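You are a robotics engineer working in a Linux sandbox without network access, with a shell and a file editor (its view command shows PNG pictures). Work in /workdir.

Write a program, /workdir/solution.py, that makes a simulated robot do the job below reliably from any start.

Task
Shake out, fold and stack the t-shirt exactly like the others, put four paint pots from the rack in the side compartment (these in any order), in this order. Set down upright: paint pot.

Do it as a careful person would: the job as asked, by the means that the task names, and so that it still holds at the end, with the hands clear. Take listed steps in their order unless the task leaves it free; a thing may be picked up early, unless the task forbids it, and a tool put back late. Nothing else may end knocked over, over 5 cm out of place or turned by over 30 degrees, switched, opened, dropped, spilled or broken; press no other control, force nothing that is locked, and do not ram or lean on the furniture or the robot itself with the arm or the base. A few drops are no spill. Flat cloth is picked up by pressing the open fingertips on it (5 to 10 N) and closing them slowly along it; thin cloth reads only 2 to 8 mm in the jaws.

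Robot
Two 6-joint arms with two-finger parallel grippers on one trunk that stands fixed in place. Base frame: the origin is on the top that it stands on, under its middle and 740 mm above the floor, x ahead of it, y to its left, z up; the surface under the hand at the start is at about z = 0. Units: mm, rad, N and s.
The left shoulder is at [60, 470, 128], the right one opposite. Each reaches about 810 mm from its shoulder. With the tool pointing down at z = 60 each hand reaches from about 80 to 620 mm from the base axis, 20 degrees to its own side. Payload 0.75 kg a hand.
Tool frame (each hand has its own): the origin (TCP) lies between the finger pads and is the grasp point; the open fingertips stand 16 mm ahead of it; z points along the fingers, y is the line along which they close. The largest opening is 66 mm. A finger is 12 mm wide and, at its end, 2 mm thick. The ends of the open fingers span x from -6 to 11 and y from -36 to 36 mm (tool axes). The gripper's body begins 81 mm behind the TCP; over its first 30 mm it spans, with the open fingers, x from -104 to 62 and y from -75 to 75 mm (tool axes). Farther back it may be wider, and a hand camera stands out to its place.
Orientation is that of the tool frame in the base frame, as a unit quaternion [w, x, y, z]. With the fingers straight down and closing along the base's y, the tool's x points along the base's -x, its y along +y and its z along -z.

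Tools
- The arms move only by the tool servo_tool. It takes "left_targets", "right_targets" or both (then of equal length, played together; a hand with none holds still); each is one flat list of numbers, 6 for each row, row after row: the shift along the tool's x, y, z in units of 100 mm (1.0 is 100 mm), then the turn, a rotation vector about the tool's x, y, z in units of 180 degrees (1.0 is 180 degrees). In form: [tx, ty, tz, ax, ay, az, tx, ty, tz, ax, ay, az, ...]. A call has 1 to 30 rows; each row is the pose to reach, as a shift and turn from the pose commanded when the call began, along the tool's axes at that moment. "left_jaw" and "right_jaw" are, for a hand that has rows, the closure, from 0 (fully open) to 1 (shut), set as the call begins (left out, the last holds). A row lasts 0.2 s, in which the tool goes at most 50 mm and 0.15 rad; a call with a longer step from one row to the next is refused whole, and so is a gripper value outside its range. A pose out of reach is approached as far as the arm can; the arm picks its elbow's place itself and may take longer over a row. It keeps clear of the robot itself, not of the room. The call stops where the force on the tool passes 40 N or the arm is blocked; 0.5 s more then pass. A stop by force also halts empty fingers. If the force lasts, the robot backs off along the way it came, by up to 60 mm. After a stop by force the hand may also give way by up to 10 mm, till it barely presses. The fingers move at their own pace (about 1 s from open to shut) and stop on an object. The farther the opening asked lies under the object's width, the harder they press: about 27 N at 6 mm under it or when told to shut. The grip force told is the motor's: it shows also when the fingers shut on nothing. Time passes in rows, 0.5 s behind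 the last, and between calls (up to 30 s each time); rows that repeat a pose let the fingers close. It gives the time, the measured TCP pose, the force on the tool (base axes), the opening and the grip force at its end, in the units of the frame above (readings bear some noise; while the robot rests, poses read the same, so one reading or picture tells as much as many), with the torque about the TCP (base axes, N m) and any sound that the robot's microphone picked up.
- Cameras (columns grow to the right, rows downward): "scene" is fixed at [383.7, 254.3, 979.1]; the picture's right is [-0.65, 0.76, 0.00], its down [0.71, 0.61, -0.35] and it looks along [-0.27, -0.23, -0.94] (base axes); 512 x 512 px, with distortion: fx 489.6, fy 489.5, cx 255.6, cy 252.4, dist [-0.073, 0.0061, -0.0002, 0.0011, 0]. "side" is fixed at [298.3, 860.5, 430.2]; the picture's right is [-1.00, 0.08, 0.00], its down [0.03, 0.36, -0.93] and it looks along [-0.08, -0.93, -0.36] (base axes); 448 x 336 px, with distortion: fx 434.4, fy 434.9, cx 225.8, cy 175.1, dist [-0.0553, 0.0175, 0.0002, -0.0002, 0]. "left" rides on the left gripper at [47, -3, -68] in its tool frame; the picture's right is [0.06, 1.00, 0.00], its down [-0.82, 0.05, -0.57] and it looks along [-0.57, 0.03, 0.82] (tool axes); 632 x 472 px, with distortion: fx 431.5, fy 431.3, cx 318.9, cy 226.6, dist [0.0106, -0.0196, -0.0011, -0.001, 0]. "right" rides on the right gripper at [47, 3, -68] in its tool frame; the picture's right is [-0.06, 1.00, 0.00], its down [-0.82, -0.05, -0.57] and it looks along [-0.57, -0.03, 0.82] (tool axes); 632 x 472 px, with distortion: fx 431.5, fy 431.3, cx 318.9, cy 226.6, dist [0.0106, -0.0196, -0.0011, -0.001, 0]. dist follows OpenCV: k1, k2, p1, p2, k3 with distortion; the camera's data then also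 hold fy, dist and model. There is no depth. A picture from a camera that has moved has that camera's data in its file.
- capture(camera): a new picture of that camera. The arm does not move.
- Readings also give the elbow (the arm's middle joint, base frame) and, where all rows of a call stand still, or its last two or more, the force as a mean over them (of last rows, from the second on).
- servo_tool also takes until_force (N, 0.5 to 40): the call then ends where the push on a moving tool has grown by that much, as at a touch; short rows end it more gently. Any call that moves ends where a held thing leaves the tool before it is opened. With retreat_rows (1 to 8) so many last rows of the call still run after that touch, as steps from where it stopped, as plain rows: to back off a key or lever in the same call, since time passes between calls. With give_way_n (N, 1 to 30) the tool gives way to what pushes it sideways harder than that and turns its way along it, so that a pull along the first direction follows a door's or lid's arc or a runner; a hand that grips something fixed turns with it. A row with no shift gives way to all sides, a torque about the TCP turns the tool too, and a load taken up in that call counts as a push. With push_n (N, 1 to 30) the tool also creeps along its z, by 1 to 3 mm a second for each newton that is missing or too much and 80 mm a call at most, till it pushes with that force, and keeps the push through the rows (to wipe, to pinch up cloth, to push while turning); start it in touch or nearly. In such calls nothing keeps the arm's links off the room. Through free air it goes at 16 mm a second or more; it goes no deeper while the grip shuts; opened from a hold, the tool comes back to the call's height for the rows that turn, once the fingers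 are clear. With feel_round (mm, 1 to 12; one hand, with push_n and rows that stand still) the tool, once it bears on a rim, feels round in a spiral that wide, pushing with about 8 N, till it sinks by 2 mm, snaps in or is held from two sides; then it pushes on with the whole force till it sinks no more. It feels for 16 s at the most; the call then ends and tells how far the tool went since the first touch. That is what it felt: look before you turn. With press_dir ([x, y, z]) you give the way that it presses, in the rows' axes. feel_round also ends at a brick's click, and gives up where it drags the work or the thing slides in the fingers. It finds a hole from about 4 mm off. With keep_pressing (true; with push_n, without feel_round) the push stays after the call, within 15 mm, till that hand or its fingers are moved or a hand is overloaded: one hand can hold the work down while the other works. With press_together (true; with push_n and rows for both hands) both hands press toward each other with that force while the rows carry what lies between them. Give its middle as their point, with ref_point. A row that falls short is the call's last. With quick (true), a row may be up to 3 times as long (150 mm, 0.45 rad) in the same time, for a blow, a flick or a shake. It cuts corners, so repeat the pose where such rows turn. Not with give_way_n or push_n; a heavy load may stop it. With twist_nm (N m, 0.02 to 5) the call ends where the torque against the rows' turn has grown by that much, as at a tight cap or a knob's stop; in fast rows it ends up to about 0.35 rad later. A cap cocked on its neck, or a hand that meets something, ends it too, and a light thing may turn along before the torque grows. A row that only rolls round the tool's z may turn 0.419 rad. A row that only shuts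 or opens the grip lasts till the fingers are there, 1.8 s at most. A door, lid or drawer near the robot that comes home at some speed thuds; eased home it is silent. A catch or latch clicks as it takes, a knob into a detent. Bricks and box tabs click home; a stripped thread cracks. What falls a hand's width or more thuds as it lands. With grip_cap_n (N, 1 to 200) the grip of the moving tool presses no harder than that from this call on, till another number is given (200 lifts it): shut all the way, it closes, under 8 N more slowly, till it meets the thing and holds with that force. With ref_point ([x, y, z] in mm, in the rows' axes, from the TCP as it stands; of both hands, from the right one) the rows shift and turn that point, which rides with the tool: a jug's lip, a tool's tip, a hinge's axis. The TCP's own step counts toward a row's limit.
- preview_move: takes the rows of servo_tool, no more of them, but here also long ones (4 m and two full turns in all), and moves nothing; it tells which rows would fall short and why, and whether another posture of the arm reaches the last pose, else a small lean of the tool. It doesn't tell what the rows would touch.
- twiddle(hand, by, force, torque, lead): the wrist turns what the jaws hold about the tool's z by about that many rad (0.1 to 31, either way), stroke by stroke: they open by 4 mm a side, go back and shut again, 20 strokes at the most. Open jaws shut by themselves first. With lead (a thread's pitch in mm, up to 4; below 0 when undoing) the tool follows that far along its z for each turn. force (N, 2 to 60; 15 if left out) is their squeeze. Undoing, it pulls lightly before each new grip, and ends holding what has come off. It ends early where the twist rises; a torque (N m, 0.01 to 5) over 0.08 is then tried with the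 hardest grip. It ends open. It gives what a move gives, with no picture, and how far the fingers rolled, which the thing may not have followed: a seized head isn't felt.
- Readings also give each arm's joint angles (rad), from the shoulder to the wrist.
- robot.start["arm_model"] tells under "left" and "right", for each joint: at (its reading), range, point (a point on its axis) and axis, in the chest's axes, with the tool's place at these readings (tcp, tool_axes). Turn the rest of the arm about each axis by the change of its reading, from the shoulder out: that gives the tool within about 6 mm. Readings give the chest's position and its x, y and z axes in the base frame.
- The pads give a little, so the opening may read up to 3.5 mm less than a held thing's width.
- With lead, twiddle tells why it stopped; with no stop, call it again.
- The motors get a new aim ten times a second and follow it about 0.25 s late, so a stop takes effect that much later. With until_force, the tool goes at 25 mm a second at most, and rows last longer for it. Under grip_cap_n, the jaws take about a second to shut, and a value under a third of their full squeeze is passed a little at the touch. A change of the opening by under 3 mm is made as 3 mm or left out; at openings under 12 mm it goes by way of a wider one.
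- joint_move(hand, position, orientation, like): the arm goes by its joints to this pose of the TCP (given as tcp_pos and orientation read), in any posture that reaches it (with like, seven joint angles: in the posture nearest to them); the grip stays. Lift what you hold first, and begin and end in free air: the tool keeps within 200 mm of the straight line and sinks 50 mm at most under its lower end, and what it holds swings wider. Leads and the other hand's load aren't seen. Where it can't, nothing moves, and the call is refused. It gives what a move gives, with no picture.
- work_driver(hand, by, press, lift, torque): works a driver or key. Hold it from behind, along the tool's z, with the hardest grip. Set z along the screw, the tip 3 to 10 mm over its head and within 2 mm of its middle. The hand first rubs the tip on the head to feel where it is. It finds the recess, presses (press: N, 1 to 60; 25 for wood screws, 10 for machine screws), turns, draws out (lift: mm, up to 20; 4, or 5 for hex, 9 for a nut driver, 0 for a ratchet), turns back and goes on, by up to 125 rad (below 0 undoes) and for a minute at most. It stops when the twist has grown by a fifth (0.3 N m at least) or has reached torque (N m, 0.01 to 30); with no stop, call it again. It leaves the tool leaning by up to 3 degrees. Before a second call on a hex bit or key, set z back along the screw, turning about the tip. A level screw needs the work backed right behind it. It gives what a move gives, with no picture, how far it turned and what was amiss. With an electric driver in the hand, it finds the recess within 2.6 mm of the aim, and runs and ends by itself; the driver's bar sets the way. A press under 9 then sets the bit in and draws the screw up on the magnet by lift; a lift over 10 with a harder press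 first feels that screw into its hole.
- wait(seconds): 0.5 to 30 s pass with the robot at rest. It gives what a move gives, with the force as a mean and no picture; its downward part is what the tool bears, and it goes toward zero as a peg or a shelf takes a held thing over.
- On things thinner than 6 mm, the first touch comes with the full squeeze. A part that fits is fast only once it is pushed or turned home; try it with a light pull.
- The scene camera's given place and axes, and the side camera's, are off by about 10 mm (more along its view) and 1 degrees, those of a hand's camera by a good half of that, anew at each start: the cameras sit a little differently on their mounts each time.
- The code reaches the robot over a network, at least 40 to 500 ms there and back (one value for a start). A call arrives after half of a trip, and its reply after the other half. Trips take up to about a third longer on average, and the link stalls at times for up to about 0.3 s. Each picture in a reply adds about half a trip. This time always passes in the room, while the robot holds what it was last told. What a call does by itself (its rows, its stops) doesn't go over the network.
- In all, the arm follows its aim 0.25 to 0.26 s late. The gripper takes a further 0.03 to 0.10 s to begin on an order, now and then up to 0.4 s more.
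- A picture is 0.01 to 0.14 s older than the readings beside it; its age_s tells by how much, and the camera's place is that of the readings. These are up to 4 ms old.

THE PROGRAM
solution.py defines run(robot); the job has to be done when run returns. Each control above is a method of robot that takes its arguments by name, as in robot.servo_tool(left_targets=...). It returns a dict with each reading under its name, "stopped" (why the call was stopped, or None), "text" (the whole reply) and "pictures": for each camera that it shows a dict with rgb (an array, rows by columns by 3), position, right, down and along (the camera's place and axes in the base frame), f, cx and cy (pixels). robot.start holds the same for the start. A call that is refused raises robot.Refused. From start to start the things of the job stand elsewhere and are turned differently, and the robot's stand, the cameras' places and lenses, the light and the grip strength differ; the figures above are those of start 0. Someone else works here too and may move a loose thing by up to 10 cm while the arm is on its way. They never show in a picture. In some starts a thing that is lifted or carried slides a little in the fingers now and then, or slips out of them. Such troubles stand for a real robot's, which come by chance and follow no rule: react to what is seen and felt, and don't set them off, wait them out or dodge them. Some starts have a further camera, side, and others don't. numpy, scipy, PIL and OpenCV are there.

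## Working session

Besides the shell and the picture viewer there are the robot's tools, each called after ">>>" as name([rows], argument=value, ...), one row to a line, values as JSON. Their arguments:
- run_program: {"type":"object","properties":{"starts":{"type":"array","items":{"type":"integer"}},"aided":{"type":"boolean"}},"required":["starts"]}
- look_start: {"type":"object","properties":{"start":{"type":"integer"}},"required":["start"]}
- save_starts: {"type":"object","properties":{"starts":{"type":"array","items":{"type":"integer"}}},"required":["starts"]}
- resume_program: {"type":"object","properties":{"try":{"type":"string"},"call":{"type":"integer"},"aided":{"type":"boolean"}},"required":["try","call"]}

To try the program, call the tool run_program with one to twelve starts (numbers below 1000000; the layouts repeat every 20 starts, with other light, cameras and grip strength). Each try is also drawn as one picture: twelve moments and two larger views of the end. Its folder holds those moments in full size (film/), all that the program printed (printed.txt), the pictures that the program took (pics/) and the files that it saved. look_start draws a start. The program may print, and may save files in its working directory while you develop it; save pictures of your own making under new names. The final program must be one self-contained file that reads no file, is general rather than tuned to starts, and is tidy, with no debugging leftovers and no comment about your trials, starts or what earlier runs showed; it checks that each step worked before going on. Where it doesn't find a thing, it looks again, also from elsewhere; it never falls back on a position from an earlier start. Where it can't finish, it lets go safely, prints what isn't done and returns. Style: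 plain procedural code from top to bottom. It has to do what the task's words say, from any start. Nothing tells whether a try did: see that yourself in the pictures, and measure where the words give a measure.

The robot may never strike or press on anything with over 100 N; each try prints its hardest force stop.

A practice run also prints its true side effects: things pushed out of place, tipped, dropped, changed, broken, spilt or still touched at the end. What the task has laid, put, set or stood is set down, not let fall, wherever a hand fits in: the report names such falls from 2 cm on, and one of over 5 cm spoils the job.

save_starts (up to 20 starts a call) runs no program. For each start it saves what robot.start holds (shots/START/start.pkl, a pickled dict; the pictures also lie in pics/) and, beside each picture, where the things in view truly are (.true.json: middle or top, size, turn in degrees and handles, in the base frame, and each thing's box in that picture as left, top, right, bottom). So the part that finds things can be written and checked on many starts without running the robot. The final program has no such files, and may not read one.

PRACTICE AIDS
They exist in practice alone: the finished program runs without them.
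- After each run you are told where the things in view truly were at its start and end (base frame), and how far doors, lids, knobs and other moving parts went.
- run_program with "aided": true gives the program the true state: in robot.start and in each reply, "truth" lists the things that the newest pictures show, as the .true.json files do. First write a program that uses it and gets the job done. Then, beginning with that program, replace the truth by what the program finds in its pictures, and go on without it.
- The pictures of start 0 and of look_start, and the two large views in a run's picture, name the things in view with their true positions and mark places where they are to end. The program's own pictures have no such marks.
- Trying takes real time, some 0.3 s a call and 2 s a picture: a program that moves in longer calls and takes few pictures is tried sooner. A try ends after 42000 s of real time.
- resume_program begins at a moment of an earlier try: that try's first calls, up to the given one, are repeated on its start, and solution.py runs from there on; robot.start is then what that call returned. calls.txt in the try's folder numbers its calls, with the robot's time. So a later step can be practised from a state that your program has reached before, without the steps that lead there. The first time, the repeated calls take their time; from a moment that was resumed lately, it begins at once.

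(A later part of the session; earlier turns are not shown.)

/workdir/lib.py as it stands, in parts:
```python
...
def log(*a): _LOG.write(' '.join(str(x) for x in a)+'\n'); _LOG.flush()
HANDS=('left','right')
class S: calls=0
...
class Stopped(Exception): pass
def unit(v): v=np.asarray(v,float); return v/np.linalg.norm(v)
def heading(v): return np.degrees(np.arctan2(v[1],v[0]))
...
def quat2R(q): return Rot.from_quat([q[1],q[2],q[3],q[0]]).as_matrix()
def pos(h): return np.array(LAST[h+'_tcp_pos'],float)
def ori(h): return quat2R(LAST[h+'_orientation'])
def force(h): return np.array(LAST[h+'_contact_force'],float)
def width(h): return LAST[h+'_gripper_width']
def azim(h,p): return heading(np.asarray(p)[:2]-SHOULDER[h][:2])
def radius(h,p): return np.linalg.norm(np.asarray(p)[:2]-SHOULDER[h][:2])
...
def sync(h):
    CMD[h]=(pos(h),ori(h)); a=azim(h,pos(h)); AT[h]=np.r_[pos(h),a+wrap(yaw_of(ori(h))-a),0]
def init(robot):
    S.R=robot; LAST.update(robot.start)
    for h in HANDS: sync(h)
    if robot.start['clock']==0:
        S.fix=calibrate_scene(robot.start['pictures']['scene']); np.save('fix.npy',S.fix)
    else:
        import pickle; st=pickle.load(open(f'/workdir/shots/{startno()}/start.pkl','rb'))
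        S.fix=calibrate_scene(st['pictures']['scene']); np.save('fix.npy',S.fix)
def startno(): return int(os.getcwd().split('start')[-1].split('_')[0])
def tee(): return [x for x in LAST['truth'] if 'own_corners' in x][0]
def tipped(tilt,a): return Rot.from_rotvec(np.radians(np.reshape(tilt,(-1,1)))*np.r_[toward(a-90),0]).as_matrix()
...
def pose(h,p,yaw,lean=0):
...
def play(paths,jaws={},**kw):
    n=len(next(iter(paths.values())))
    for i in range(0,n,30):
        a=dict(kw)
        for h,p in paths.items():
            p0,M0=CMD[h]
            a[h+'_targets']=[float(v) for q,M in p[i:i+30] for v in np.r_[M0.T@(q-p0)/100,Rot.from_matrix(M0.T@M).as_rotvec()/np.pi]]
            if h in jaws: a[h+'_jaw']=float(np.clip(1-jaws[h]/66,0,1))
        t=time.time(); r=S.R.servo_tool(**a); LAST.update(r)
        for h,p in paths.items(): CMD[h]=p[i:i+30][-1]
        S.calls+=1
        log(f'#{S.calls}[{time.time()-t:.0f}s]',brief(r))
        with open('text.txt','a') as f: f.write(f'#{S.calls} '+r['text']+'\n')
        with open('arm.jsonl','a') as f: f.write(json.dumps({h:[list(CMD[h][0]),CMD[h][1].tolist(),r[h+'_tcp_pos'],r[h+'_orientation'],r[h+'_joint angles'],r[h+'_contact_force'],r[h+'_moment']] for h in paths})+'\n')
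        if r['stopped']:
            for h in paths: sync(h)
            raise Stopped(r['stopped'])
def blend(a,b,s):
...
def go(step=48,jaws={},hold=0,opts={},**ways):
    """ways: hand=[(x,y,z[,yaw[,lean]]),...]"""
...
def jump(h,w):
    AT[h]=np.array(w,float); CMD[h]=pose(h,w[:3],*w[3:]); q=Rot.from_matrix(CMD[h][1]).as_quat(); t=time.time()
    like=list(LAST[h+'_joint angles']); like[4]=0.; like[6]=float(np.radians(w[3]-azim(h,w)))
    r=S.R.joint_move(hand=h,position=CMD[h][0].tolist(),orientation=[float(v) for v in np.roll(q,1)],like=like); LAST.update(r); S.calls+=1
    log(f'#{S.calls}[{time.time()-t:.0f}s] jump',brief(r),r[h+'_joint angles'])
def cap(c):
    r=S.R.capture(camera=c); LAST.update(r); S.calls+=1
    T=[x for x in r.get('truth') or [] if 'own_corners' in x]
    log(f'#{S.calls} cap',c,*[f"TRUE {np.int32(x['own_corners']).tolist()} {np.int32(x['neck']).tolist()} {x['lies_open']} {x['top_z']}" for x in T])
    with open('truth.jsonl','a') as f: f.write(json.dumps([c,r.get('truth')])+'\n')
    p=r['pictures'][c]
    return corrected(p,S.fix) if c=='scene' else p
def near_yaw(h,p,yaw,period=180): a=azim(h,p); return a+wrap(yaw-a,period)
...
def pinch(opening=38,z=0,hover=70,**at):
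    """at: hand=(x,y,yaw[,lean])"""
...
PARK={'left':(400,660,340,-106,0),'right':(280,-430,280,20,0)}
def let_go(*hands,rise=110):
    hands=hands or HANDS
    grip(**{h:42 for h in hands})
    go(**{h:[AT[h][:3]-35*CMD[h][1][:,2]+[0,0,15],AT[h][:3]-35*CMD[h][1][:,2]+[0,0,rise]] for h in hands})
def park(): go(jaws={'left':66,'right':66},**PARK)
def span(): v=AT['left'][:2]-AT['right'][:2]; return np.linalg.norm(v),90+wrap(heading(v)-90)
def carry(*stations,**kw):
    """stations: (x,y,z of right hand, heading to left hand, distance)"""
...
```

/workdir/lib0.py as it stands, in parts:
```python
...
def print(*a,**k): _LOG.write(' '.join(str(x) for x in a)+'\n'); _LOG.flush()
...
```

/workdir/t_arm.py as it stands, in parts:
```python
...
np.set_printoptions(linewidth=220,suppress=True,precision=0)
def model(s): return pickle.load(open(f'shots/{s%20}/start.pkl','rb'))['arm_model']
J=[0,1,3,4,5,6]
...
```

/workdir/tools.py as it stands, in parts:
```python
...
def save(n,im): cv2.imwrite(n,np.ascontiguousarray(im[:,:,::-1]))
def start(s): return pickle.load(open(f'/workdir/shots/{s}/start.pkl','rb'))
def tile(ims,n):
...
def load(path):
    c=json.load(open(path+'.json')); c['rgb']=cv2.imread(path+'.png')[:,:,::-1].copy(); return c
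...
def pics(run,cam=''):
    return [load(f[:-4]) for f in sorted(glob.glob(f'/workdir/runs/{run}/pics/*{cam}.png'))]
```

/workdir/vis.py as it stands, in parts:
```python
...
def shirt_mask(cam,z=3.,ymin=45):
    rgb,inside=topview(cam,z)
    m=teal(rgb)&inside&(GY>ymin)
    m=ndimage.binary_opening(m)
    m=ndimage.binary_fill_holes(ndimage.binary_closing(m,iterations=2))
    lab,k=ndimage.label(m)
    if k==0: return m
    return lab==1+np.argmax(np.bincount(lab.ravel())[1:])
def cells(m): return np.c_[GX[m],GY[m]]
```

```bash
cd /workdir && grep -v "out of reach" runs/007_start11/log.txt | sed -n '/ROUND 5/,$p' | cut -c1-200; grep -v "out of reach" runs/007_start1/log.txt | sed -n '/ROUND 4/,/ROUND 5/p' | cut -c1-200;  sed -n '/ROUND 0/,/ROUND 1/p' runs/007_start3/log.txt | cut -c1-200
```

```text
ROUND 5 0.57 print 0
   exposed [0.99, 0.28, 0.32, 0.0]
#119[4s] t=219.9  | l [534 140  54] e=[-3  1 13] a=1 F=[0 1 2] w=37.7 | r [223 222  55] e=[ 1 -3 11] a=1 F=[0 3 3] w=38.1
#120[4s] t=220.9  | l [537 138  19] e=[-2  1 17] a=0 F=[ 9 -7 11] w=37.7 | r [223 223  12] e=[ 3 -6  7] a=2 F=[ -4 -20   3] w=38.1
   pinch miss ('right', [1.4, -2.4, -9.6], -0.1) ('left', [0.5, -0.7, -0.1], 8.8)
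#121[4s] t=221.6  | l [538 138  19] e=[-2  1 17] a=0 F=[ 9 -7 11] w=37.7 | r [224 226  12] e=[ 4 -2 17] a=0 F=[-1 -8  6] w=38.1
   pinch miss ('right', [2.6, 1.0, -10.0], 2.5) ('left', [0.7, -0.7, -0.1], 8.2)
#122[6s] t=222.6  | l [538 138  19] e=[-2  1 17] a=0 F=[ 9 -5 10] w=37.7 | r [225 229  12] e=[ 4  0 24] a=1 F=[ 0 -3  8] w=38.1
   pinch miss ('right', [3.0, 3.7, -10.3], 5.1) ('left', [0.7, -0.7, -0.1], 8.1)
#123[10s] t=223.9  | l [541 143  19] e=[ 1  6 16] a=1 F=[13 -7 11] w=4.1 | r [232 227  12] e=[11 -1 24] a=1 F=[ -2 -15   9] w=2.2
   span (np.float64(331.7591144506657), np.float64(-15.955156222584677))
#124[51s] t=229.3  | l [673 182 562] e=[  -4 -117    2] a=23 F=[-5  3 -1] w=3.7 | r [368  80 556] e=[-141   82   -4] a=48 F=[3 4 2] w=2.2
#125[13s] t=230.6  | l [673 195 556] e=[  -4 -104   -4] a=23 F=[  9 -14  -1] w=3.7 | r [394  75 542] e=[-115   78  -18] a=47 F=[1 6 2] w=2.2
#126[17s] t=232.5  | l [671 195 542] e=[  -6 -104  -18] a=23 F=[ 8 -8 -6] w=3.7 | r [348  86 475] e=[-161   89  -85] a=46 F=[ 9 12  3] w=1.9
#127 cap side TRUE [[660, 214, 235], [673, 197, 552], [340, 97, 471], [553, 151, 38]] [366, 136, 242] 0.1 567.0
#128[14s] t=234.0  | l [672 204 520] e=[ 449 -348  478] a=103 F=[ 6 -6  0] w=3.3 | r [337  86 458] e=[ 282 -165  416] a=59 F=[ 4 11 -2] w=1.9
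#129[20s] t=236.5  | l [670 201 520] e=[ 447 -351  478] a=103 F=[ 2 -3  0] w=41.4 | r [344  82 458] e=[ 290 -169  416] a=59 F=[ 0 -1  0] w=42.2
#130[4s] t=238.1  | l [532 252 502] e=[ 309 -300  315] a=103 F=[ 9 -3  4] w=41.4 | r [264 -22 529] e=[ 209 -248  352] a=59 F=[1 9 4] w=42.2
#131[2s] t=242.9  | l [366 386 654] e=[ -34 -274  314] a=103 F=[ 0 -3 -7] w=65.5 | r [ 258 -546   78] e=[ -22 -116 -202] a=61 F=[-3  5  0] w=65.9
#132 cap scene TRUE [[428, 29, -738], [693, 65, -732], [849, 296, -730], [402, 277, -718]] [612, 348, -731] 0.54 -697.0
#133 cap left TRUE [[428, 29, -738], [693, 65, -732], [849, 296, -730], [402, 277, -718]] [612, 348, -731] 0.54 -697.0
ROUND 4 0.62 print 0
   exposed [1.0, 0.49, 0.33, 0.0]
#117[3s] t=254.2  | l [532 108  50] e=[-3  3  8] a=2 F=[-14  11  -1] w=38.0 | r [225 207  56] e=[ 2 -3 12] a=1 F=[0 0 3] w=37.7
#118[5s] t=255.6  | l [536 105  19] e=[-3  3 11] a=2 F=[-8  7  3] w=38.0 | r [225 210  18] e=[ 3 -4 13] a=1 F=[-1 -8  4] w=37.7
   pinch miss ('right', [1.7, -0.6, -4.6], 0.9) ('left', [0.6, -0.1, -0.5], 4.4)
#119[8s] t=256.6  | l [536 105  19] e=[-3  3 11] a=1 F=[-4  3  3] w=38.0 | r [225 212  17] e=[ 4 -3 22] a=0 F=[ -3 -15   6] w=37.7
   pinch miss ('right', [2.1, 0.8, -5.2], 3.3) ('left', [0.9, -0.4, -0.5], 4.8)
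#120[8s] t=257.9  | l [536 105  19] e=[-3  3 11] a=1 F=[-4  4  4] w=38.0 | r [226 214  17] e=[ 4  0 28] a=0 F=[-1 -9  9] w=37.7
   pinch miss ('right', [2.4, 3.0, -5.2], 6.1) ('left', [0.9, -0.5, -0.6], 5.9)
#121[49s] t=263.8  | l [537 103  19] e=[-2  1 11] a=1 F=[ 5 -3  5] w=6.0 | r [230 214  17] e=[ 8  0 28] a=1 F=[ 1 -1  9] w=3.0
   span (np.float64(336.6699405832508), np.float64(-19.49884920626701))
#122[45s] t=269.1  | l [613  86 568] e=[ -64 -213    8] a=30 F=[-3  5  0] w=5.1 | r [301 121 548] e=[-209  123  -12] a=70 F=[ 1  3 -5] w=2.8
#123[12s] t=270.6  | l [614  99 557] e=[ -63 -200   -3] a=34 F=[14 -2  2] w=5.1 | r [320 119 528] e=[-189  122  -32] a=70 F=[0 1 2] w=2.8
#124[29s] t=273.6  | l [607 107 566] e=[ -70 -192    6] a=33 F=[-19   6 -10] w=5.1 | r [319 120 518] e=[-191  122  -42] a=70 F=[ -3 -12  -3] w=2.8
#125 cap side TRUE [[609, 47, 319], [626, 118, 590], [320, 123, 514], [516, 150, 76]] [328, 170, 281] 0.13 605.0
#126[13s] t=275.2  | l [609 108 565] e=[ 386 -444  523] a=124 F=[-3  1  0] w=5.1 | r [312 129 503] e=[ 257 -121  461] a=66 F=[ 1 16  4] w=2.8
#127[19s] t=277.7  | l [610 108 563] e=[ 387 -444  521] a=124 F=[-13   0  -1] w=42.1 | r [312 129 504] e=[ 257 -122  462] a=66 F=[-1 -3 -2] w=41.6
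#128[13s] t=279.6  | l [504 174 496] e=[ 281 -377  310] a=124 F=[ 8 -5  3] w=42.1 | r [271   4 568] e=[ 216 -223  391] a=66 F=[ 1 10  6] w=41.6
#129[3s] t=284.1  | l [346 307 592] e=[ -54 -353  252] a=119 F=[ 2 -2  2] w=66.0 | r [ 167 -340  133] e=[-113   90 -147] a=59 F=[-1  3  3] w=65.8
#130 cap scene TRUE [[378, 204, -725], [502, 323, -736], [754, 125, -734], [391, 241, -726]] [616, 146, -730] 0.4 -665.0
#131 cap left TRUE [[378, 204, -725], [502, 323, -736], [754, 125, -734], [391, 241, -726]] [616, 146, -730] 0.4 -665.0
ROUND 5 0.4 print 0
ROUND 0 0.18 print 0
   exposed [0.66, 1.0, 0.61, 0.67]
#6[9s] t=12.0  | l [314 437  47] e=[-3  1  6] a=0 F=[ 1 -1  3] w=38.2 | r [ 281 -428  279] e=[ 1  2 -1] a=1 F=[3 3 3] w=65.9
#7[31s] t=13.3  | l [321 436  23] e=[ 0  2 10] a=0 F=[-8  2 22] w=37.8 | r [ 281 -428  279] e=[ 1  2 -1] a=1 F=[4 2 3] w=65.9
   pinch miss ('left', [3.3, 0.5, 4.0], 18.4)
#8[73s] t=15.4  | l [324 434  21] e=[ 3 -1  8] a=1 F=[-2 -1 17] w=3.6 | r [ 281 -428  279] e=[ 1  2 -1] a=1 F=[3 1 3] w=65.9
#9[121s] t=20.0  | l [221 124 637] e=[ 6 -6 -3] a=2 F=[ 3 -4  9] w=3.2 | r [ 280 -429  279] e=[ 0  1 -1] a=1 F=[3 2 3] w=65.9
#10 cap side TRUE [[285, 157, 333], [204, 43, 158], [218, 109, 173], [219, 132, 577]] [314, 53, 400] 0.11 638.0
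#11[59s] t=23.4  | l [213 122 641] e=[-2 -8  1] a=1 F=[  0   7 -15] w=3.2 | r [ 280 -429  279] e=[ 0  1 -1] a=1 F=[2 2 0] w=65.9
#12 cap side TRUE [[284, 161, 340], [199, 72, 160], [213, 135, 177], [211, 133, 583]] [297, 50, 402] 0.1 642.0
#13[107s] t=28.8  | l [325 661  44] e=[-5 -9 -1] a=2 F=[-5 -4  0] w=3.2 | r [ 280 -429  278] e=[ 0  1 -2] a=1 F=[2 1 0] w=65.9
#14 cap scene TRUE [[265, 474, 2], [202, 217, 2], [245, 272, 1], [298, 649, 1]] [343, 419, 2] 0.4 39.0
tip [204. 216.] 445.8032292795884
#15[127s] t=34.5  | l [327 663  43] e=[-3 -7 -2] a=1 F=[-1 -2  0] w=3.2 | r [213 220  55] e=[ 3 -2 11] a=1 F=[ 1 -2  3] w=38.2
#16[24s] t=35.7  | l [327 663  43] e=[-3 -7 -2] a=1 F=[-2 -2  0] w=3.2 | r [210 222  25] e=[ 3 -2 19] a=1 F=[1 4 7] w=37.8
   pinch miss ('right', [0.3, 0.6, 2.6], 4.8)
#17[140s] t=41.4  | l [327 664  44] e=[-3 -6 -2] a=1 F=[-2 -1  0] w=3.2 | r [197 226  24] e=[-10   2  18] a=1 F=[0 8 6] w=4.0
#18[64s] t=44.2  | l [200 536 416] e=[ 1  1 -4] a=2 F=[ 0  1 -5] w=3.2 | r [153  84 415] e=[ 3  9 -5] a=3 F=[ 3 16 11] w=3.6
#19[16s] t=45.2  | l [201 554 418] e=[ 1 -1 -2] a=1 F=[ 0 -3 -8] w=3.2 | r [152  84 415] e=[ 2  9 -5] a=2 F=[ 3 15  9] w=3.6
   stretch 483 472 -3.2 16.0
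#20[15s] t=46.2  | l [202 574 417] e=[ 0 -1 -3] a=1 F=[-1 -4 -7] w=3.2 | r [152  84 415] e=[ 2 10 -5] a=2 F=[ 3 15  8] w=3.6
   stretch 503 492 -4.8 15.5
#21[17s] t=47.2  | l [205 593 418] e=[ 0 -2 -2] a=1 F=[-2 -4 -8] w=3.2 | r [152  85 416] e=[ 2 10 -4] a=2 F=[ 2 15  8] w=3.6
   stretch 523 511 -4.3 15.3
#22[19s] t=48.2  | l [207 612 418] e=[ 1 -3 -2] a=1 F=[-2 -7 -9] w=3.2 | r [152  85 416] e=[ 2 10 -4] a=2 F=[ 2 14  8] w=3.6
   stretch 543 530 -7.3 14.7
#23[21s] t=49.2  | l [212 629 418] e=[ 3 -6 -2] a=2 F=[-1 -8 -8] w=3.2 | r [152  85 416] e=[ 2 10 -4] a=2 F=[ 2 14  6] w=3.6
   stretch 563 547 -9.0 14.5
#24 cap side TRUE [[165, 383, 231], [156, 89, 402], [190, 293, 105], [175, 633, 349]] [203, 525, 172] 0.15 414.0
#25[50s] t=52.0 stopped in row 4 (right hand): the held thing left the tool; the commanded pose is now the | l [213 635 403] e=[  4   0 -17] a=1 F=[1 3 6] w=3.2 | r [150  75 407] e=[  0   0 -13] a=2 F
STOP stopped in row 4 (right hand): the held thing left the tool; the commanded pose is now the measured one
#26[28s] t=53.6  | l [213 634 402] e=[0 0 0] a=0 F=[3 1 5] w=42.1 | r [150  74 407] e=[0 0 0] a=0 F=[2 9 8] w=42.5
#27[41s] t=55.7  | l [208 627 549] e=[ 0 -3  2] a=0 F=[ 0  0 -6] w=42.1 | r [146  54 545] e=[0 5 5] a=1 F=[ 0  2 -3] w=42.5
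#28[46s] t=59.7  | l [399 660 346] e=[-1  0  6] a=1 F=[-10  -5 -10] w=65.9 | r [ 281 -429  277] e=[ 1  1 -3] a=2 F=[6 2 5] w=65.9
#29 cap scene TRUE [[158, 692, 2], [148, 537, 5], [242, 772, 1], [254, 704, 14]] [228, 574, 15] 0.2 100.0
#30 cap left TRUE [[158, 692, 2], [148, 537, 5], [242, 772, 1], [254, 704, 14]] [228, 574, 15] 0.2 100.0
ROUND 1 0.2 print 0
```

```bash
cd /workdir && cat > t6.py <<'E'
import re,glob,json,numpy as np
for d in sorted(glob.glob('runs/007_*'),key=lambda d:int(d.split('start')[1])):
    L=open(d+'/log.txt').read().split('ROUND')[1:]
    for r in L:
        m=re.search(r'tip \[.*\] ([\d.]+)',r)
        if not m: continue
        sides=re.findall(r'cap side TRUE (\[\[.*?\]\])',r)
        st=re.findall(r'stretch (\d+) (\d+) ([-\d.]+)',r)
        hang=np.array(json.loads(sides[1]))
        s=f"{d[9:]} r{r[1]} hang {np.int32(624-hang[:,2])} strip {float(m.group(1)):.0f} "
        if len(sides)>2:
            h2=np.array(json.loads(sides[2])); s+=f"z {np.int32(404-h2[:,2])} "+' '.join(f'{b}:{c}' for a,b,c in st)
        print(s)
E
python t6.py
```

```text
start0 r0 hang [270 452 444   6] strip 425 z [298 306   9   1] 448:-3.4 467:-3.4 487:-5.1 505:-8.5 520:-11.3
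start0 r1 hang [379 546 506 -19] strip 485 z [360 343   5  -5] 502:-4.0 521:-5.0 539:-6.7
start0 r4 hang [ 24 241 468 333] strip 420 
start0 r5 hang [ -9 194 475 315] strip 422 
start1 r0 hang [264 451 443   3] strip 432 z [168   4 298  23] 458:-2.6 476:-3.3 495:-5.5 514:-6.7 532:-9.5
start1 r1 hang [309 473 400 -19] strip 432 z [207   5 272 -27] 457:-3.9 478:-3.5 498:-4.7 518:-5.9 537:-7.2
start1 r2 hang [343 517 480 -20] strip 460 z [202  55 235  -7] 484:-4.8 503:-3.9 521:-7.0 540:-10.3
start1 r3 hang [361 533 492 -16] strip 497 z [184   2 310  -6] 513:-4.8 535:-5.8
start2 r0 hang [222 232 296 -10] strip 274 
start2 r1 hang [194  84 323 388] strip 379 
start2 r2 hang [293 135 143 359] strip 343 
start2 r3 hang [287 280  23 222] strip 250 
start2 r4 hang [394 352 -17 254] strip 376 
start2 r5 hang [528 365 -22 499] strip 521 z [ -1  55 -13 339] 540:-4.0
start3 r0 hang [284 464 447  41] strip 446 z [173   2 299  55] 472:-3.2 492:-4.8 511:-4.3 530:-7.3 547:-9.0
start3 r1 hang [530 348 -20 484] strip 451 z [284 302  -9  -1] 476:-3.1 496:-4.0 516:-5.1 533:-8.4
start3 r2 hang [523 347 -11 480] strip 487 z [317 309  -9  -1] 511:-4.1 529:-5.7 547:-7.8
start3 r3 hang [530 350 -10 489] strip 478 z [323 310 -16  -6] 504:-3.1 523:-5.4 539:-7.6
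start3 r4 hang [517 339 -16 477] strip 482 z [324 310 -11 -19] 506:-3.4 526:-6.6 544:-7.3
start3 r5 hang [525 345 -13 484] strip 482 z [323 310 -15 -12] 513:-4.0 533:-6.9 550:-9.2
start4 r0 hang [229 231 324  33] strip 263 
start4 r1 hang [253 366 352 -15] strip 321 
start4 r2 hang [244 369 366 112] strip 336 
start4 r3 hang [615 622 622 623] strip 341 
start4 r4 hang [181 282 373 227] strip 334 
start4 r5 hang [540 378  -6 494] strip 472 z [ -1  16   5 -13] 495:-3.2 513:-4.6 533:-8.0 550:-9.6
start5 r0 hang [218 232 300 -18] strip 301 
start5 r1 hang [527 353 -24 489] strip 455 z [316 336   2  14] 476:-4.3 496:-3.6 516:-6.6 535:-8.4
start5 r2 hang [-17 300 552 371] strip 501 z [  4 207   3 340] 522:-5.1 541:-5.7
start5 r3 hang [-19 284 515 370] strip 510 z [ -6 208  18 301] 527:-5.3 546:-6.7
start5 r4 hang [-22 277 522 377] strip 515 z [ -7 201  -7 338] 531:-4.4 550:-5.5
start5 r5 hang [534 370 -28 499] strip 470 z [ 40  53  -5 272] 491:-4.6 511:-4.6 530:-7.1 550:-9.1
start6 r0 hang [176 229 322  10] strip 276 
start6 r1 hang [247 245 274 -16] strip 272 
start6 r2 hang [285 452 448 -14] strip 452 z [261 291  15   8] 473:-3.0 493:-3.9 511:-6.6 530:-8.2 545:-13.0
start6 r3 hang [289 464 464  -9] strip 419 
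start6 r4 hang [377 553 506 -11] strip 495 z [335 317   1  -6] 521:-2.8 540:-5.1 559:-7.3
start6 r5 hang [376 550 494 -10] strip 475 z [373 403 403   1] 502:-2.9 521:-3.2 541:-3.8 562:-5.3
start7 r0 hang [296 479 469  59] strip 448 z [165   9 311  65] 468:-3.7 487:-4.7 505:-5.2 524:-6.0 543:-8.8
start7 r1 hang [293 -27 349 534] strip 471 z [198 -31 323   6] 498:-4.7 519:-4.1 538:-3.5
start7 r2 hang [263 -10 378 511] strip 520 z [211  -3 332   9] 537:-5.4
start7 r3 hang [247 -15 369 509] strip 524 z [217  -3 320   3] 538:-5.5
start7 r4 hang [251  -9 351 511] strip 513 z [203   6 308   1] 531:-4.2 551:-4.9
start7 r5 hang [269 -12 352 514] strip 517 z [210   9 305   0] 534:-5.1 554:-5.3
start8 r0 hang [275 430 409  10] strip 427 z [156   4 296  24] 448:-3.4 469:-4.4 489:-4.8 509:-7.6 526:-11.0
start8 r1 hang [548 375 -12 501] strip 473 z [ 90 236   5 250] 490:-2.6 511:-5.1 529:-5.7 549:-7.7
start8 r2 hang [530 356 -23 469] strip 501 z [  7 187 -19 282] 523:-4.5 541:-7.0
start9 r0 hang [273 459 450  46] strip 399 
start9 r1 hang [518 340 -19 450] strip 471 z [  8 189   9 271] 494:-4.0 512:-5.1 532:-6.5 550:-8.2
start9 r2 hang [ -4 311 557 387] strip 489 z [  1  27 187  22] 508:-5.6 527:-5.2 546:-7.6
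start9 r3 hang [-16 292 552 386] strip 499 z [ -8  94   0 186] 517:-5.0 538:-6.6
start9 r4 hang [-16 285 548 381] strip 514 z [  5 213   5 346] 531:-5.1 551:-4.1
start9 r5 hang [-12 309 552 363] strip 538 z [  4 238  -4 327] 551:-5.0
start10 r0 hang [233 230 321  24] strip 250 
start10 r1 hang [182 319 348 -16] strip 286 
start10 r2 hang [225 377 393   2] strip 358 
start10 r3 hang [229 380 395 -14] strip 355 
start10 r4 hang [392 566 530   2] strip 529 z [255  -1 362   8] 539:-5.5
start11 r0 hang [270 457 442  -3] strip 410 
start11 r1 hang [333 495 449 -20] strip 441 z [170   0 298   4] 464:-4.3 484:-4.3 503:-6.2 523:-5.0 543:-7.0
start11 r2 hang [313 487 455 -16] strip 427 
start11 r3 hang [310 489 451 -17] strip 458 z [158   5 301  -6] 478:-4.5 498:-5.8 518:-5.7 537:-6.8
start11 r4 hang [315 506 480 -22] strip 480 z [158  10 304  -4] 499:-4.6 518:-4.7 538:-7.7
```

```bash
cd /workdir && python - <<'E'
s=open('lib.py').read()
s=s.replace("""        if r['stopped']:
            for h in paths: sync(h)
            raise Stopped(r['stopped'])""","""        if r['stopped'] or 'out of reach' in r['text']:
            for h in paths: sync(h)
            raise Stopped(r['stopped'] or 'out of reach')""")
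s=s.replace("def tee():","def runno(): return int(os.path.basename(os.getcwd()).split('_')[0])\ndef tee():")
open('lib.py','w').write(s)
E
cp solution.py sol007.py
cat > solution.py <<'E'
import sys; sys.path.insert(0,'/workdir')
from lib import *
def look():
    park(); cam=cap('scene'); cap('left'); return cam,shirt_mask(cam)
def aim(h,p): return (*p,azim(h,p))
def fold(side):
    t=tee(); oc=np.array(t['own_corners'])[:,:2]; n=np.array(t['neck'][:2])
    if side>0: S.ax=unit(oc[:2].mean(0)-n); S.n=n
    ax=S.ax; n=S.n; lat=np.array([ax[1],-ax[0]])*side
    hm=max(oc[:2],key=lambda p:p@lat)-14*lat-14*ax; s=max(oc[2:],key=lambda p:p@lat)-19*lat+6*ax
    while radius('right',s)>745: s=s-.914*lat-.406*ax
    log('fold',side,hm,s,radius('right',s),'lateral',(hm-n)@lat,(s-n)@lat)
    pinch(right=aim('right',s),left=(*hm,near_yaw('left',hm,heading(ax)))); cap('scene'); ways={}
    for h,p in(('right',s),('left',hm)):
        r=(p-n)@lat-107-8; ways[h]=[(*(p-lat*r*(1-np.cos(t))),24+12*t/np.pi+.8*r*np.sin(t)) for t in np.linspace(0,np.pi,9)[1:]]
    go(step=30,**ways); cap('scene'); cap('left'); cap('side'); let_go()
def stack(variant):
    n,ax=S.n,S.ax; lat=np.array([ax[1],-ax[0]]); a=heading(ax)
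    m=cells(shirt_mask(cap('scene')))-n; band=m[abs(m@ax-60)<30]@lat; lo,hi=band.min(),band.max(); log('band',lo,hi)
    n=np.array(tee()['neck'][:2]); n=n+lat*((S.n-n)@lat+(lo+hi)/2)
    P=np.array(max([x for x in LAST['truth'] if x['name']=='folded t-shirt'],key=lambda x:x['centre'][2])['centre'])
    if variant==0:
        w=82; l=n+w*lat+18*ax; r=n-w*lat+18*ax; pinch(opening=50,z=2,left=(*l,a-270,20),right=(*r,a-90,20))
    else:
        w=(hi-lo)/2-15; l=n+w*lat+32*ax; r=n-w*lat+32*ax; pinch(opening=46,z=2,left=(*l,a-180),right=(*r,a))
    cap('side'); cap('scene')
    d,b=span(); x0=P[0]-122; y=P[1]-w; g=33 if variant==0 else 45; L=470-g
    carry((*(r+60*ax),170,b,d),(*(r+10*ax),400,b,d),(*(r-20*ax),550,b,d)); cap('side')
    carry((x0,y,550,90,d)); cap('side'); cap('scene')
    top=45+L+16; F=x0+238; R=F-(x0+g)
    carry((x0+5,y,top+10,90,d),(F,y,70+R,90,d),step=30); cap('side'); cap('scene')
    carry(*[(F-R*np.sin(t),y,78+.92*R*np.cos(t),90,d) for t in np.linspace(0,np.pi/2,7)[1:]],step=30); cap('side'); cap('scene'); let_go()
def run(robot):
    init(robot); log(list(robot.start)); log(time.ctime())
    for h in HANDS: jump(h,PARK[h])
    cap('scene')
    try:
        fold(1); look(); fold(-1); look(); stack(runno()%2)
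    except Stopped as e: log('STOP',e); let_go()
    look(); cap('side'); log(time.ctime())
E
cat > dry.py <<'E'
"""kinematic dry run: python dry.py RUN CAPINDEX  (fixed truth/pictures from that capture)"""
import sys,os,json,pickle,shutil,numpy as np
from scipy.spatial.transform import Rotation as Rot
sys.path.insert(0,'/workdir'); import tools
run,call=sys.argv[1],sys.argv[2]; s=int(run.split('start')[1].split('_')[0])
def arr(c):
    for k in('position','right','down','along'): c[k]=np.array(c[k])
    return c
class R:
    class Refused(Exception): pass
    def __init__(m):
        m.st=pickle.load(open(f'/workdir/shots/{s}/start.pkl','rb')); m.start=dict(m.st); m.pose={}; m.t=1.
        for h in('left','right'):
            q=m.st[h+'_orientation']; m.pose[h]=(np.array(m.st[h+'_tcp_pos']),Rot.from_quat([*q[1:],q[0]]).as_matrix())
        import glob; fs=sorted(glob.glob(f'/workdir/runs/{run}/pics/*.png'))[4:]
        k=[i for i,f in enumerate(fs) if os.path.basename(f).startswith(call)][0]
        m.truth=json.loads(open(f'/workdir/runs/{run}/truth.jsonl').readlines()[k])[1]
        m.pics={c:arr(tools.load([f for f in fs[k:]+fs if f.endswith(c+'.png')][0][:-4])) for c in('scene','left')}
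        m.start['truth']=m.truth; m.start['clock']=1.; m.w={'left':66,'right':66}
    def reply(m):
        r={k:v for k,v in m.st.items() if k not in('pictures','arm_model')}; r.update(clock=m.t,stopped=None,text='',truth=m.truth,pictures={})
        for h,(p,M) in m.pose.items():
            r[h+'_tcp_pos']=list(np.r_[p[:2],max(p[2]-10,18)]); r[h+'_orientation']=list(np.roll(Rot.from_matrix(M).as_quat(),1)); r[h+'_contact_force']=[0,0,max(0,28-p[2])*1.5]; r[h+'_gripper_width']=max(3.5,m.w[h])
        return r
    def servo_tool(m,**a):
        for h in m.pose:
            if h+'_targets' in a:
                rows=np.reshape(a[h+'_targets'],(-1,6)); assert len(rows)<=30; k=3 if a.get('quick') else 1
                P=np.vstack([[0,0,0],rows[:,:3]*100]); Q=Rot.from_rotvec(np.vstack([[0,0,0],rows[:,3:]*np.pi]))
                assert np.linalg.norm(np.diff(P,axis=0),axis=1).max()<=50*k and (Q[:-1].inv()*Q[1:]).magnitude().max()<=.15*k
                p,M=m.pose[h]; m.pose[h]=(p+M@P[-1],M@Q[-1].as_matrix())
                if h+'_jaw' in a: m.w[h]=66*(1-a[h+'_jaw'])
        m.t+=.2*len(rows)+.8; return m.reply()
    def joint_move(m,hand,position,orientation,like=None):
        m.pose[hand]=(np.array(position),Rot.from_quat(np.roll(orientation,-1)).as_matrix()); m.t+=3; return m.reply()
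    def wait(m,seconds): m.t+=seconds; return m.reply()
    def capture(m,camera): r=m.reply(); r['pictures']={camera:m.pics.get(camera,m.pics['left'])}; return r
d=f'/tmp/{sys.argv[3] if len(sys.argv)>3 else 0}_start{s}'; shutil.rmtree(d,ignore_errors=True); os.makedirs(d); os.chdir(d)
import solution; r=R(); solution.run(r); print('robot time',r.t); print(''.join(l for l in open('log.txt') if not l.startswith('#') and 'pinch miss' not in l)[-3000:])
E
ls runs/007_start0/pics | sed -n 30,40p; python dry.py 007_start0 089 0;  python dry.py 007_start0 089 1
```

```text
048_side.png
051_scene.json
051_scene.png
062_side.json
062_side.png
064_side.json
064_side.png
071_scene.json
071_scene.png
072_left.json
072_left.png
robot time 81.0
['stopped', 'text', 'clock', 'left_tcp_pos', 'left_orientation', 'left_contact_force', 'left_moment', 'left_gripper_width', 'left_grasp_force', 'left_joint angles', 'left_elbow', 'right_tcp_pos', 'right_orientation', 'right_contact_force', 'right_moment', 'right_gripper_width', 'right_grasp_force', 'right_joint angles', 'right_elbow', 'chest position', 'chest axes', 'pictures', 'arm_model', 'truth']
Fri Jan  1 17:22:45 2027
fold 1 [522.40635474 511.19949366] [497.69775155 132.81192548] 744.9574076497005 lateral 156.9768355847573 211.09042580866262
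fold -1 [209.80050634 550.40635474] [ 55.83027549 239.93911679] 709.9513618194321 lateral 156.97683558475728 243.3805500511065
band -269.0783166665084 268.2991482860114
Fri Jan  1 17:22:46 2027

robot time 80.4
['stopped', 'text', 'clock', 'left_tcp_pos', 'left_orientation', 'left_contact_force', 'left_moment', 'left_gripper_width', 'left_grasp_force', 'left_joint angles', 'left_elbow', 'right_tcp_pos', 'right_orientation', 'right_contact_force', 'right_moment', 'right_gripper_width', 'right_grasp_force', 'right_joint angles', 'right_elbow', 'chest position', 'chest axes', 'pictures', 'arm_model', 'truth']
Fri Jan  1 17:22:46 2027
fold 1 [522.40635474 511.19949366] [497.69775155 132.81192548] 744.9574076497005 lateral 156.9768355847573 211.09042580866262
fold -1 [209.80050634 550.40635474] [ 55.83027549 239.93911679] 709.9513618194321 lateral 156.97683558475728 243.3805500511065
band -269.0783166665084 268.2991482860114
Fri Jan  1 17:22:47 2027
```

>>> resume_program(try="007_start0", call=72, aided=true)

```text
start 0: the program ran to its end; ended at 219 s after 54 calls; force stops 0; side effects: none; picture: runs/008_start0/film.png
truly, at the start (base frame, mm): teal t-shirt middle [325.0, 336.0, 30.0], its own corners (two of the hem, then the upper outer ends) [[371.0, 270.0, 2.0], [352.0, 351.0, 5.0], [390.0, 394.0, 1.0], [310.0, 232.0, 1.0]], the middle of its top edge [266.0, 418.0, 9.0], 18% lying open; paint pot middle [151.0, -168.0, 30.0], turned 85.0 degrees; side compartment top [376.0, -11.0, 4.0], turned 88.0 degrees; paint pot middle [166.0, 12.0, 30.0], turned 85.0 degrees; paint pot middle [161.0, -48.0, 30.0], turned 85.0 degrees; paint pot middle [156.0, -108.0, 30.0], turned 85.0 degrees; folded t-shirt middle [374.0, -183.0, 35.0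], turned 89.0 degrees; gift box middle [372.0, -136.0, 15.0], turned 88.0 degrees; folded t-shirt middle [368.0, -183.0, 14.0], turned 87.0 degrees; rack middle [158.0, -78.0, 5.0], turned 85.0 degrees
truly, at the end (base frame, mm): teal t-shirt middle [348.0, -179.0, 59.0], its own corners (two of the hem, then the upper outer ends) [[232.0, -137.0, 28.0], [223.0, -201.0, 35.0], [345.0, -289.0, 51.0], [361.0, -85.0, 55.0]], the middle of its top edge [262.0, -185.0, 63.0], 26% lying open; paint pot middle [151.0, -168.0, 30.0], turned 85.0 degrees; side compartment top [376.0, -11.0, 4.0], turned 88.0 degrees; paint pot middle [166.0, 12.0, 30.0], turned 85.0 degrees; paint pot middle [161.0, -48.0, 30.0], turned 85.0 degrees; paint pot middle [156.0, -108.0, 30.0], turned 85.0 degrees; folded t-shirt middle [374.0, -183.0, 35.0], turned 89.0 degrees; folded t-shirt middle [368.0, -183.0, 14.0], turned 87.0 degrees; gift box middle [372.0, -136.0, 15.0], turned 88.0 degrees
```

>>> resume_program(try="007_start0", call=72, aided=true)

```text
start 0: the program ran to its end; ended at 211 s after 54 calls; force stops 0; side effects: none; picture: runs/009_start0/film.png
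truly, at the start (base frame, mm): teal t-shirt middle [325.0, 336.0, 30.0], its own corners (two of the hem, then the upper outer ends) [[371.0, 270.0, 2.0], [352.0, 351.0, 5.0], [390.0, 394.0, 1.0], [310.0, 232.0, 1.0]], the middle of its top edge [266.0, 418.0, 9.0], 18% lying open; paint pot middle [151.0, -168.0, 30.0], turned 85.0 degrees; side compartment top [376.0, -11.0, 4.0], turned 88.0 degrees; paint pot middle [166.0, 12.0, 30.0], turned 85.0 degrees; paint pot middle [161.0, -48.0, 30.0], turned 85.0 degrees; paint pot middle [156.0, -108.0, 30.0], turned 85.0 degrees; folded t-shirt middle [374.0, -183.0, 35.0], turned 89.0 degrees; gift box middle [372.0, -136.0, 15.0], turned 88.0 degrees; folded t-shirt middle [368.0, -183.0, 14.0], turned 87.0 degrees; rack middle [158.0, -78.0, 5.0], turned 85.0 degrees
truly, at the end (base frame, mm): teal t-shirt middle [325.0, -185.0, 58.0], its own corners (two of the hem, then the upper outer ends) [[195.0, -117.0, 28.0], [227.0, -267.0, 21.0], [327.0, -228.0, 50.0], [324.0, -64.0, 60.0]], the middle of its top edge [320.0, -198.0, 67.0], 29% lying open; paint pot middle [151.0, -168.0, 30.0], turned 85.0 degrees; side compartment top [376.0, -11.0, 4.0], turned 88.0 degrees; paint pot middle [166.0, 12.0, 30.0], turned 85.0 degrees; paint pot middle [161.0, -48.0, 30.0], turned 85.0 degrees; paint pot middle [156.0, -108.0, 30.0], turned 85.0 degrees; folded t-shirt middle [374.0, -183.0, 35.0], turned 89.0 degrees; folded t-shirt middle [368.0, -183.0, 14.0], turned 87.0 degrees; gift box middle [372.0, -136.0, 15.0], turned 88.0 degrees
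```

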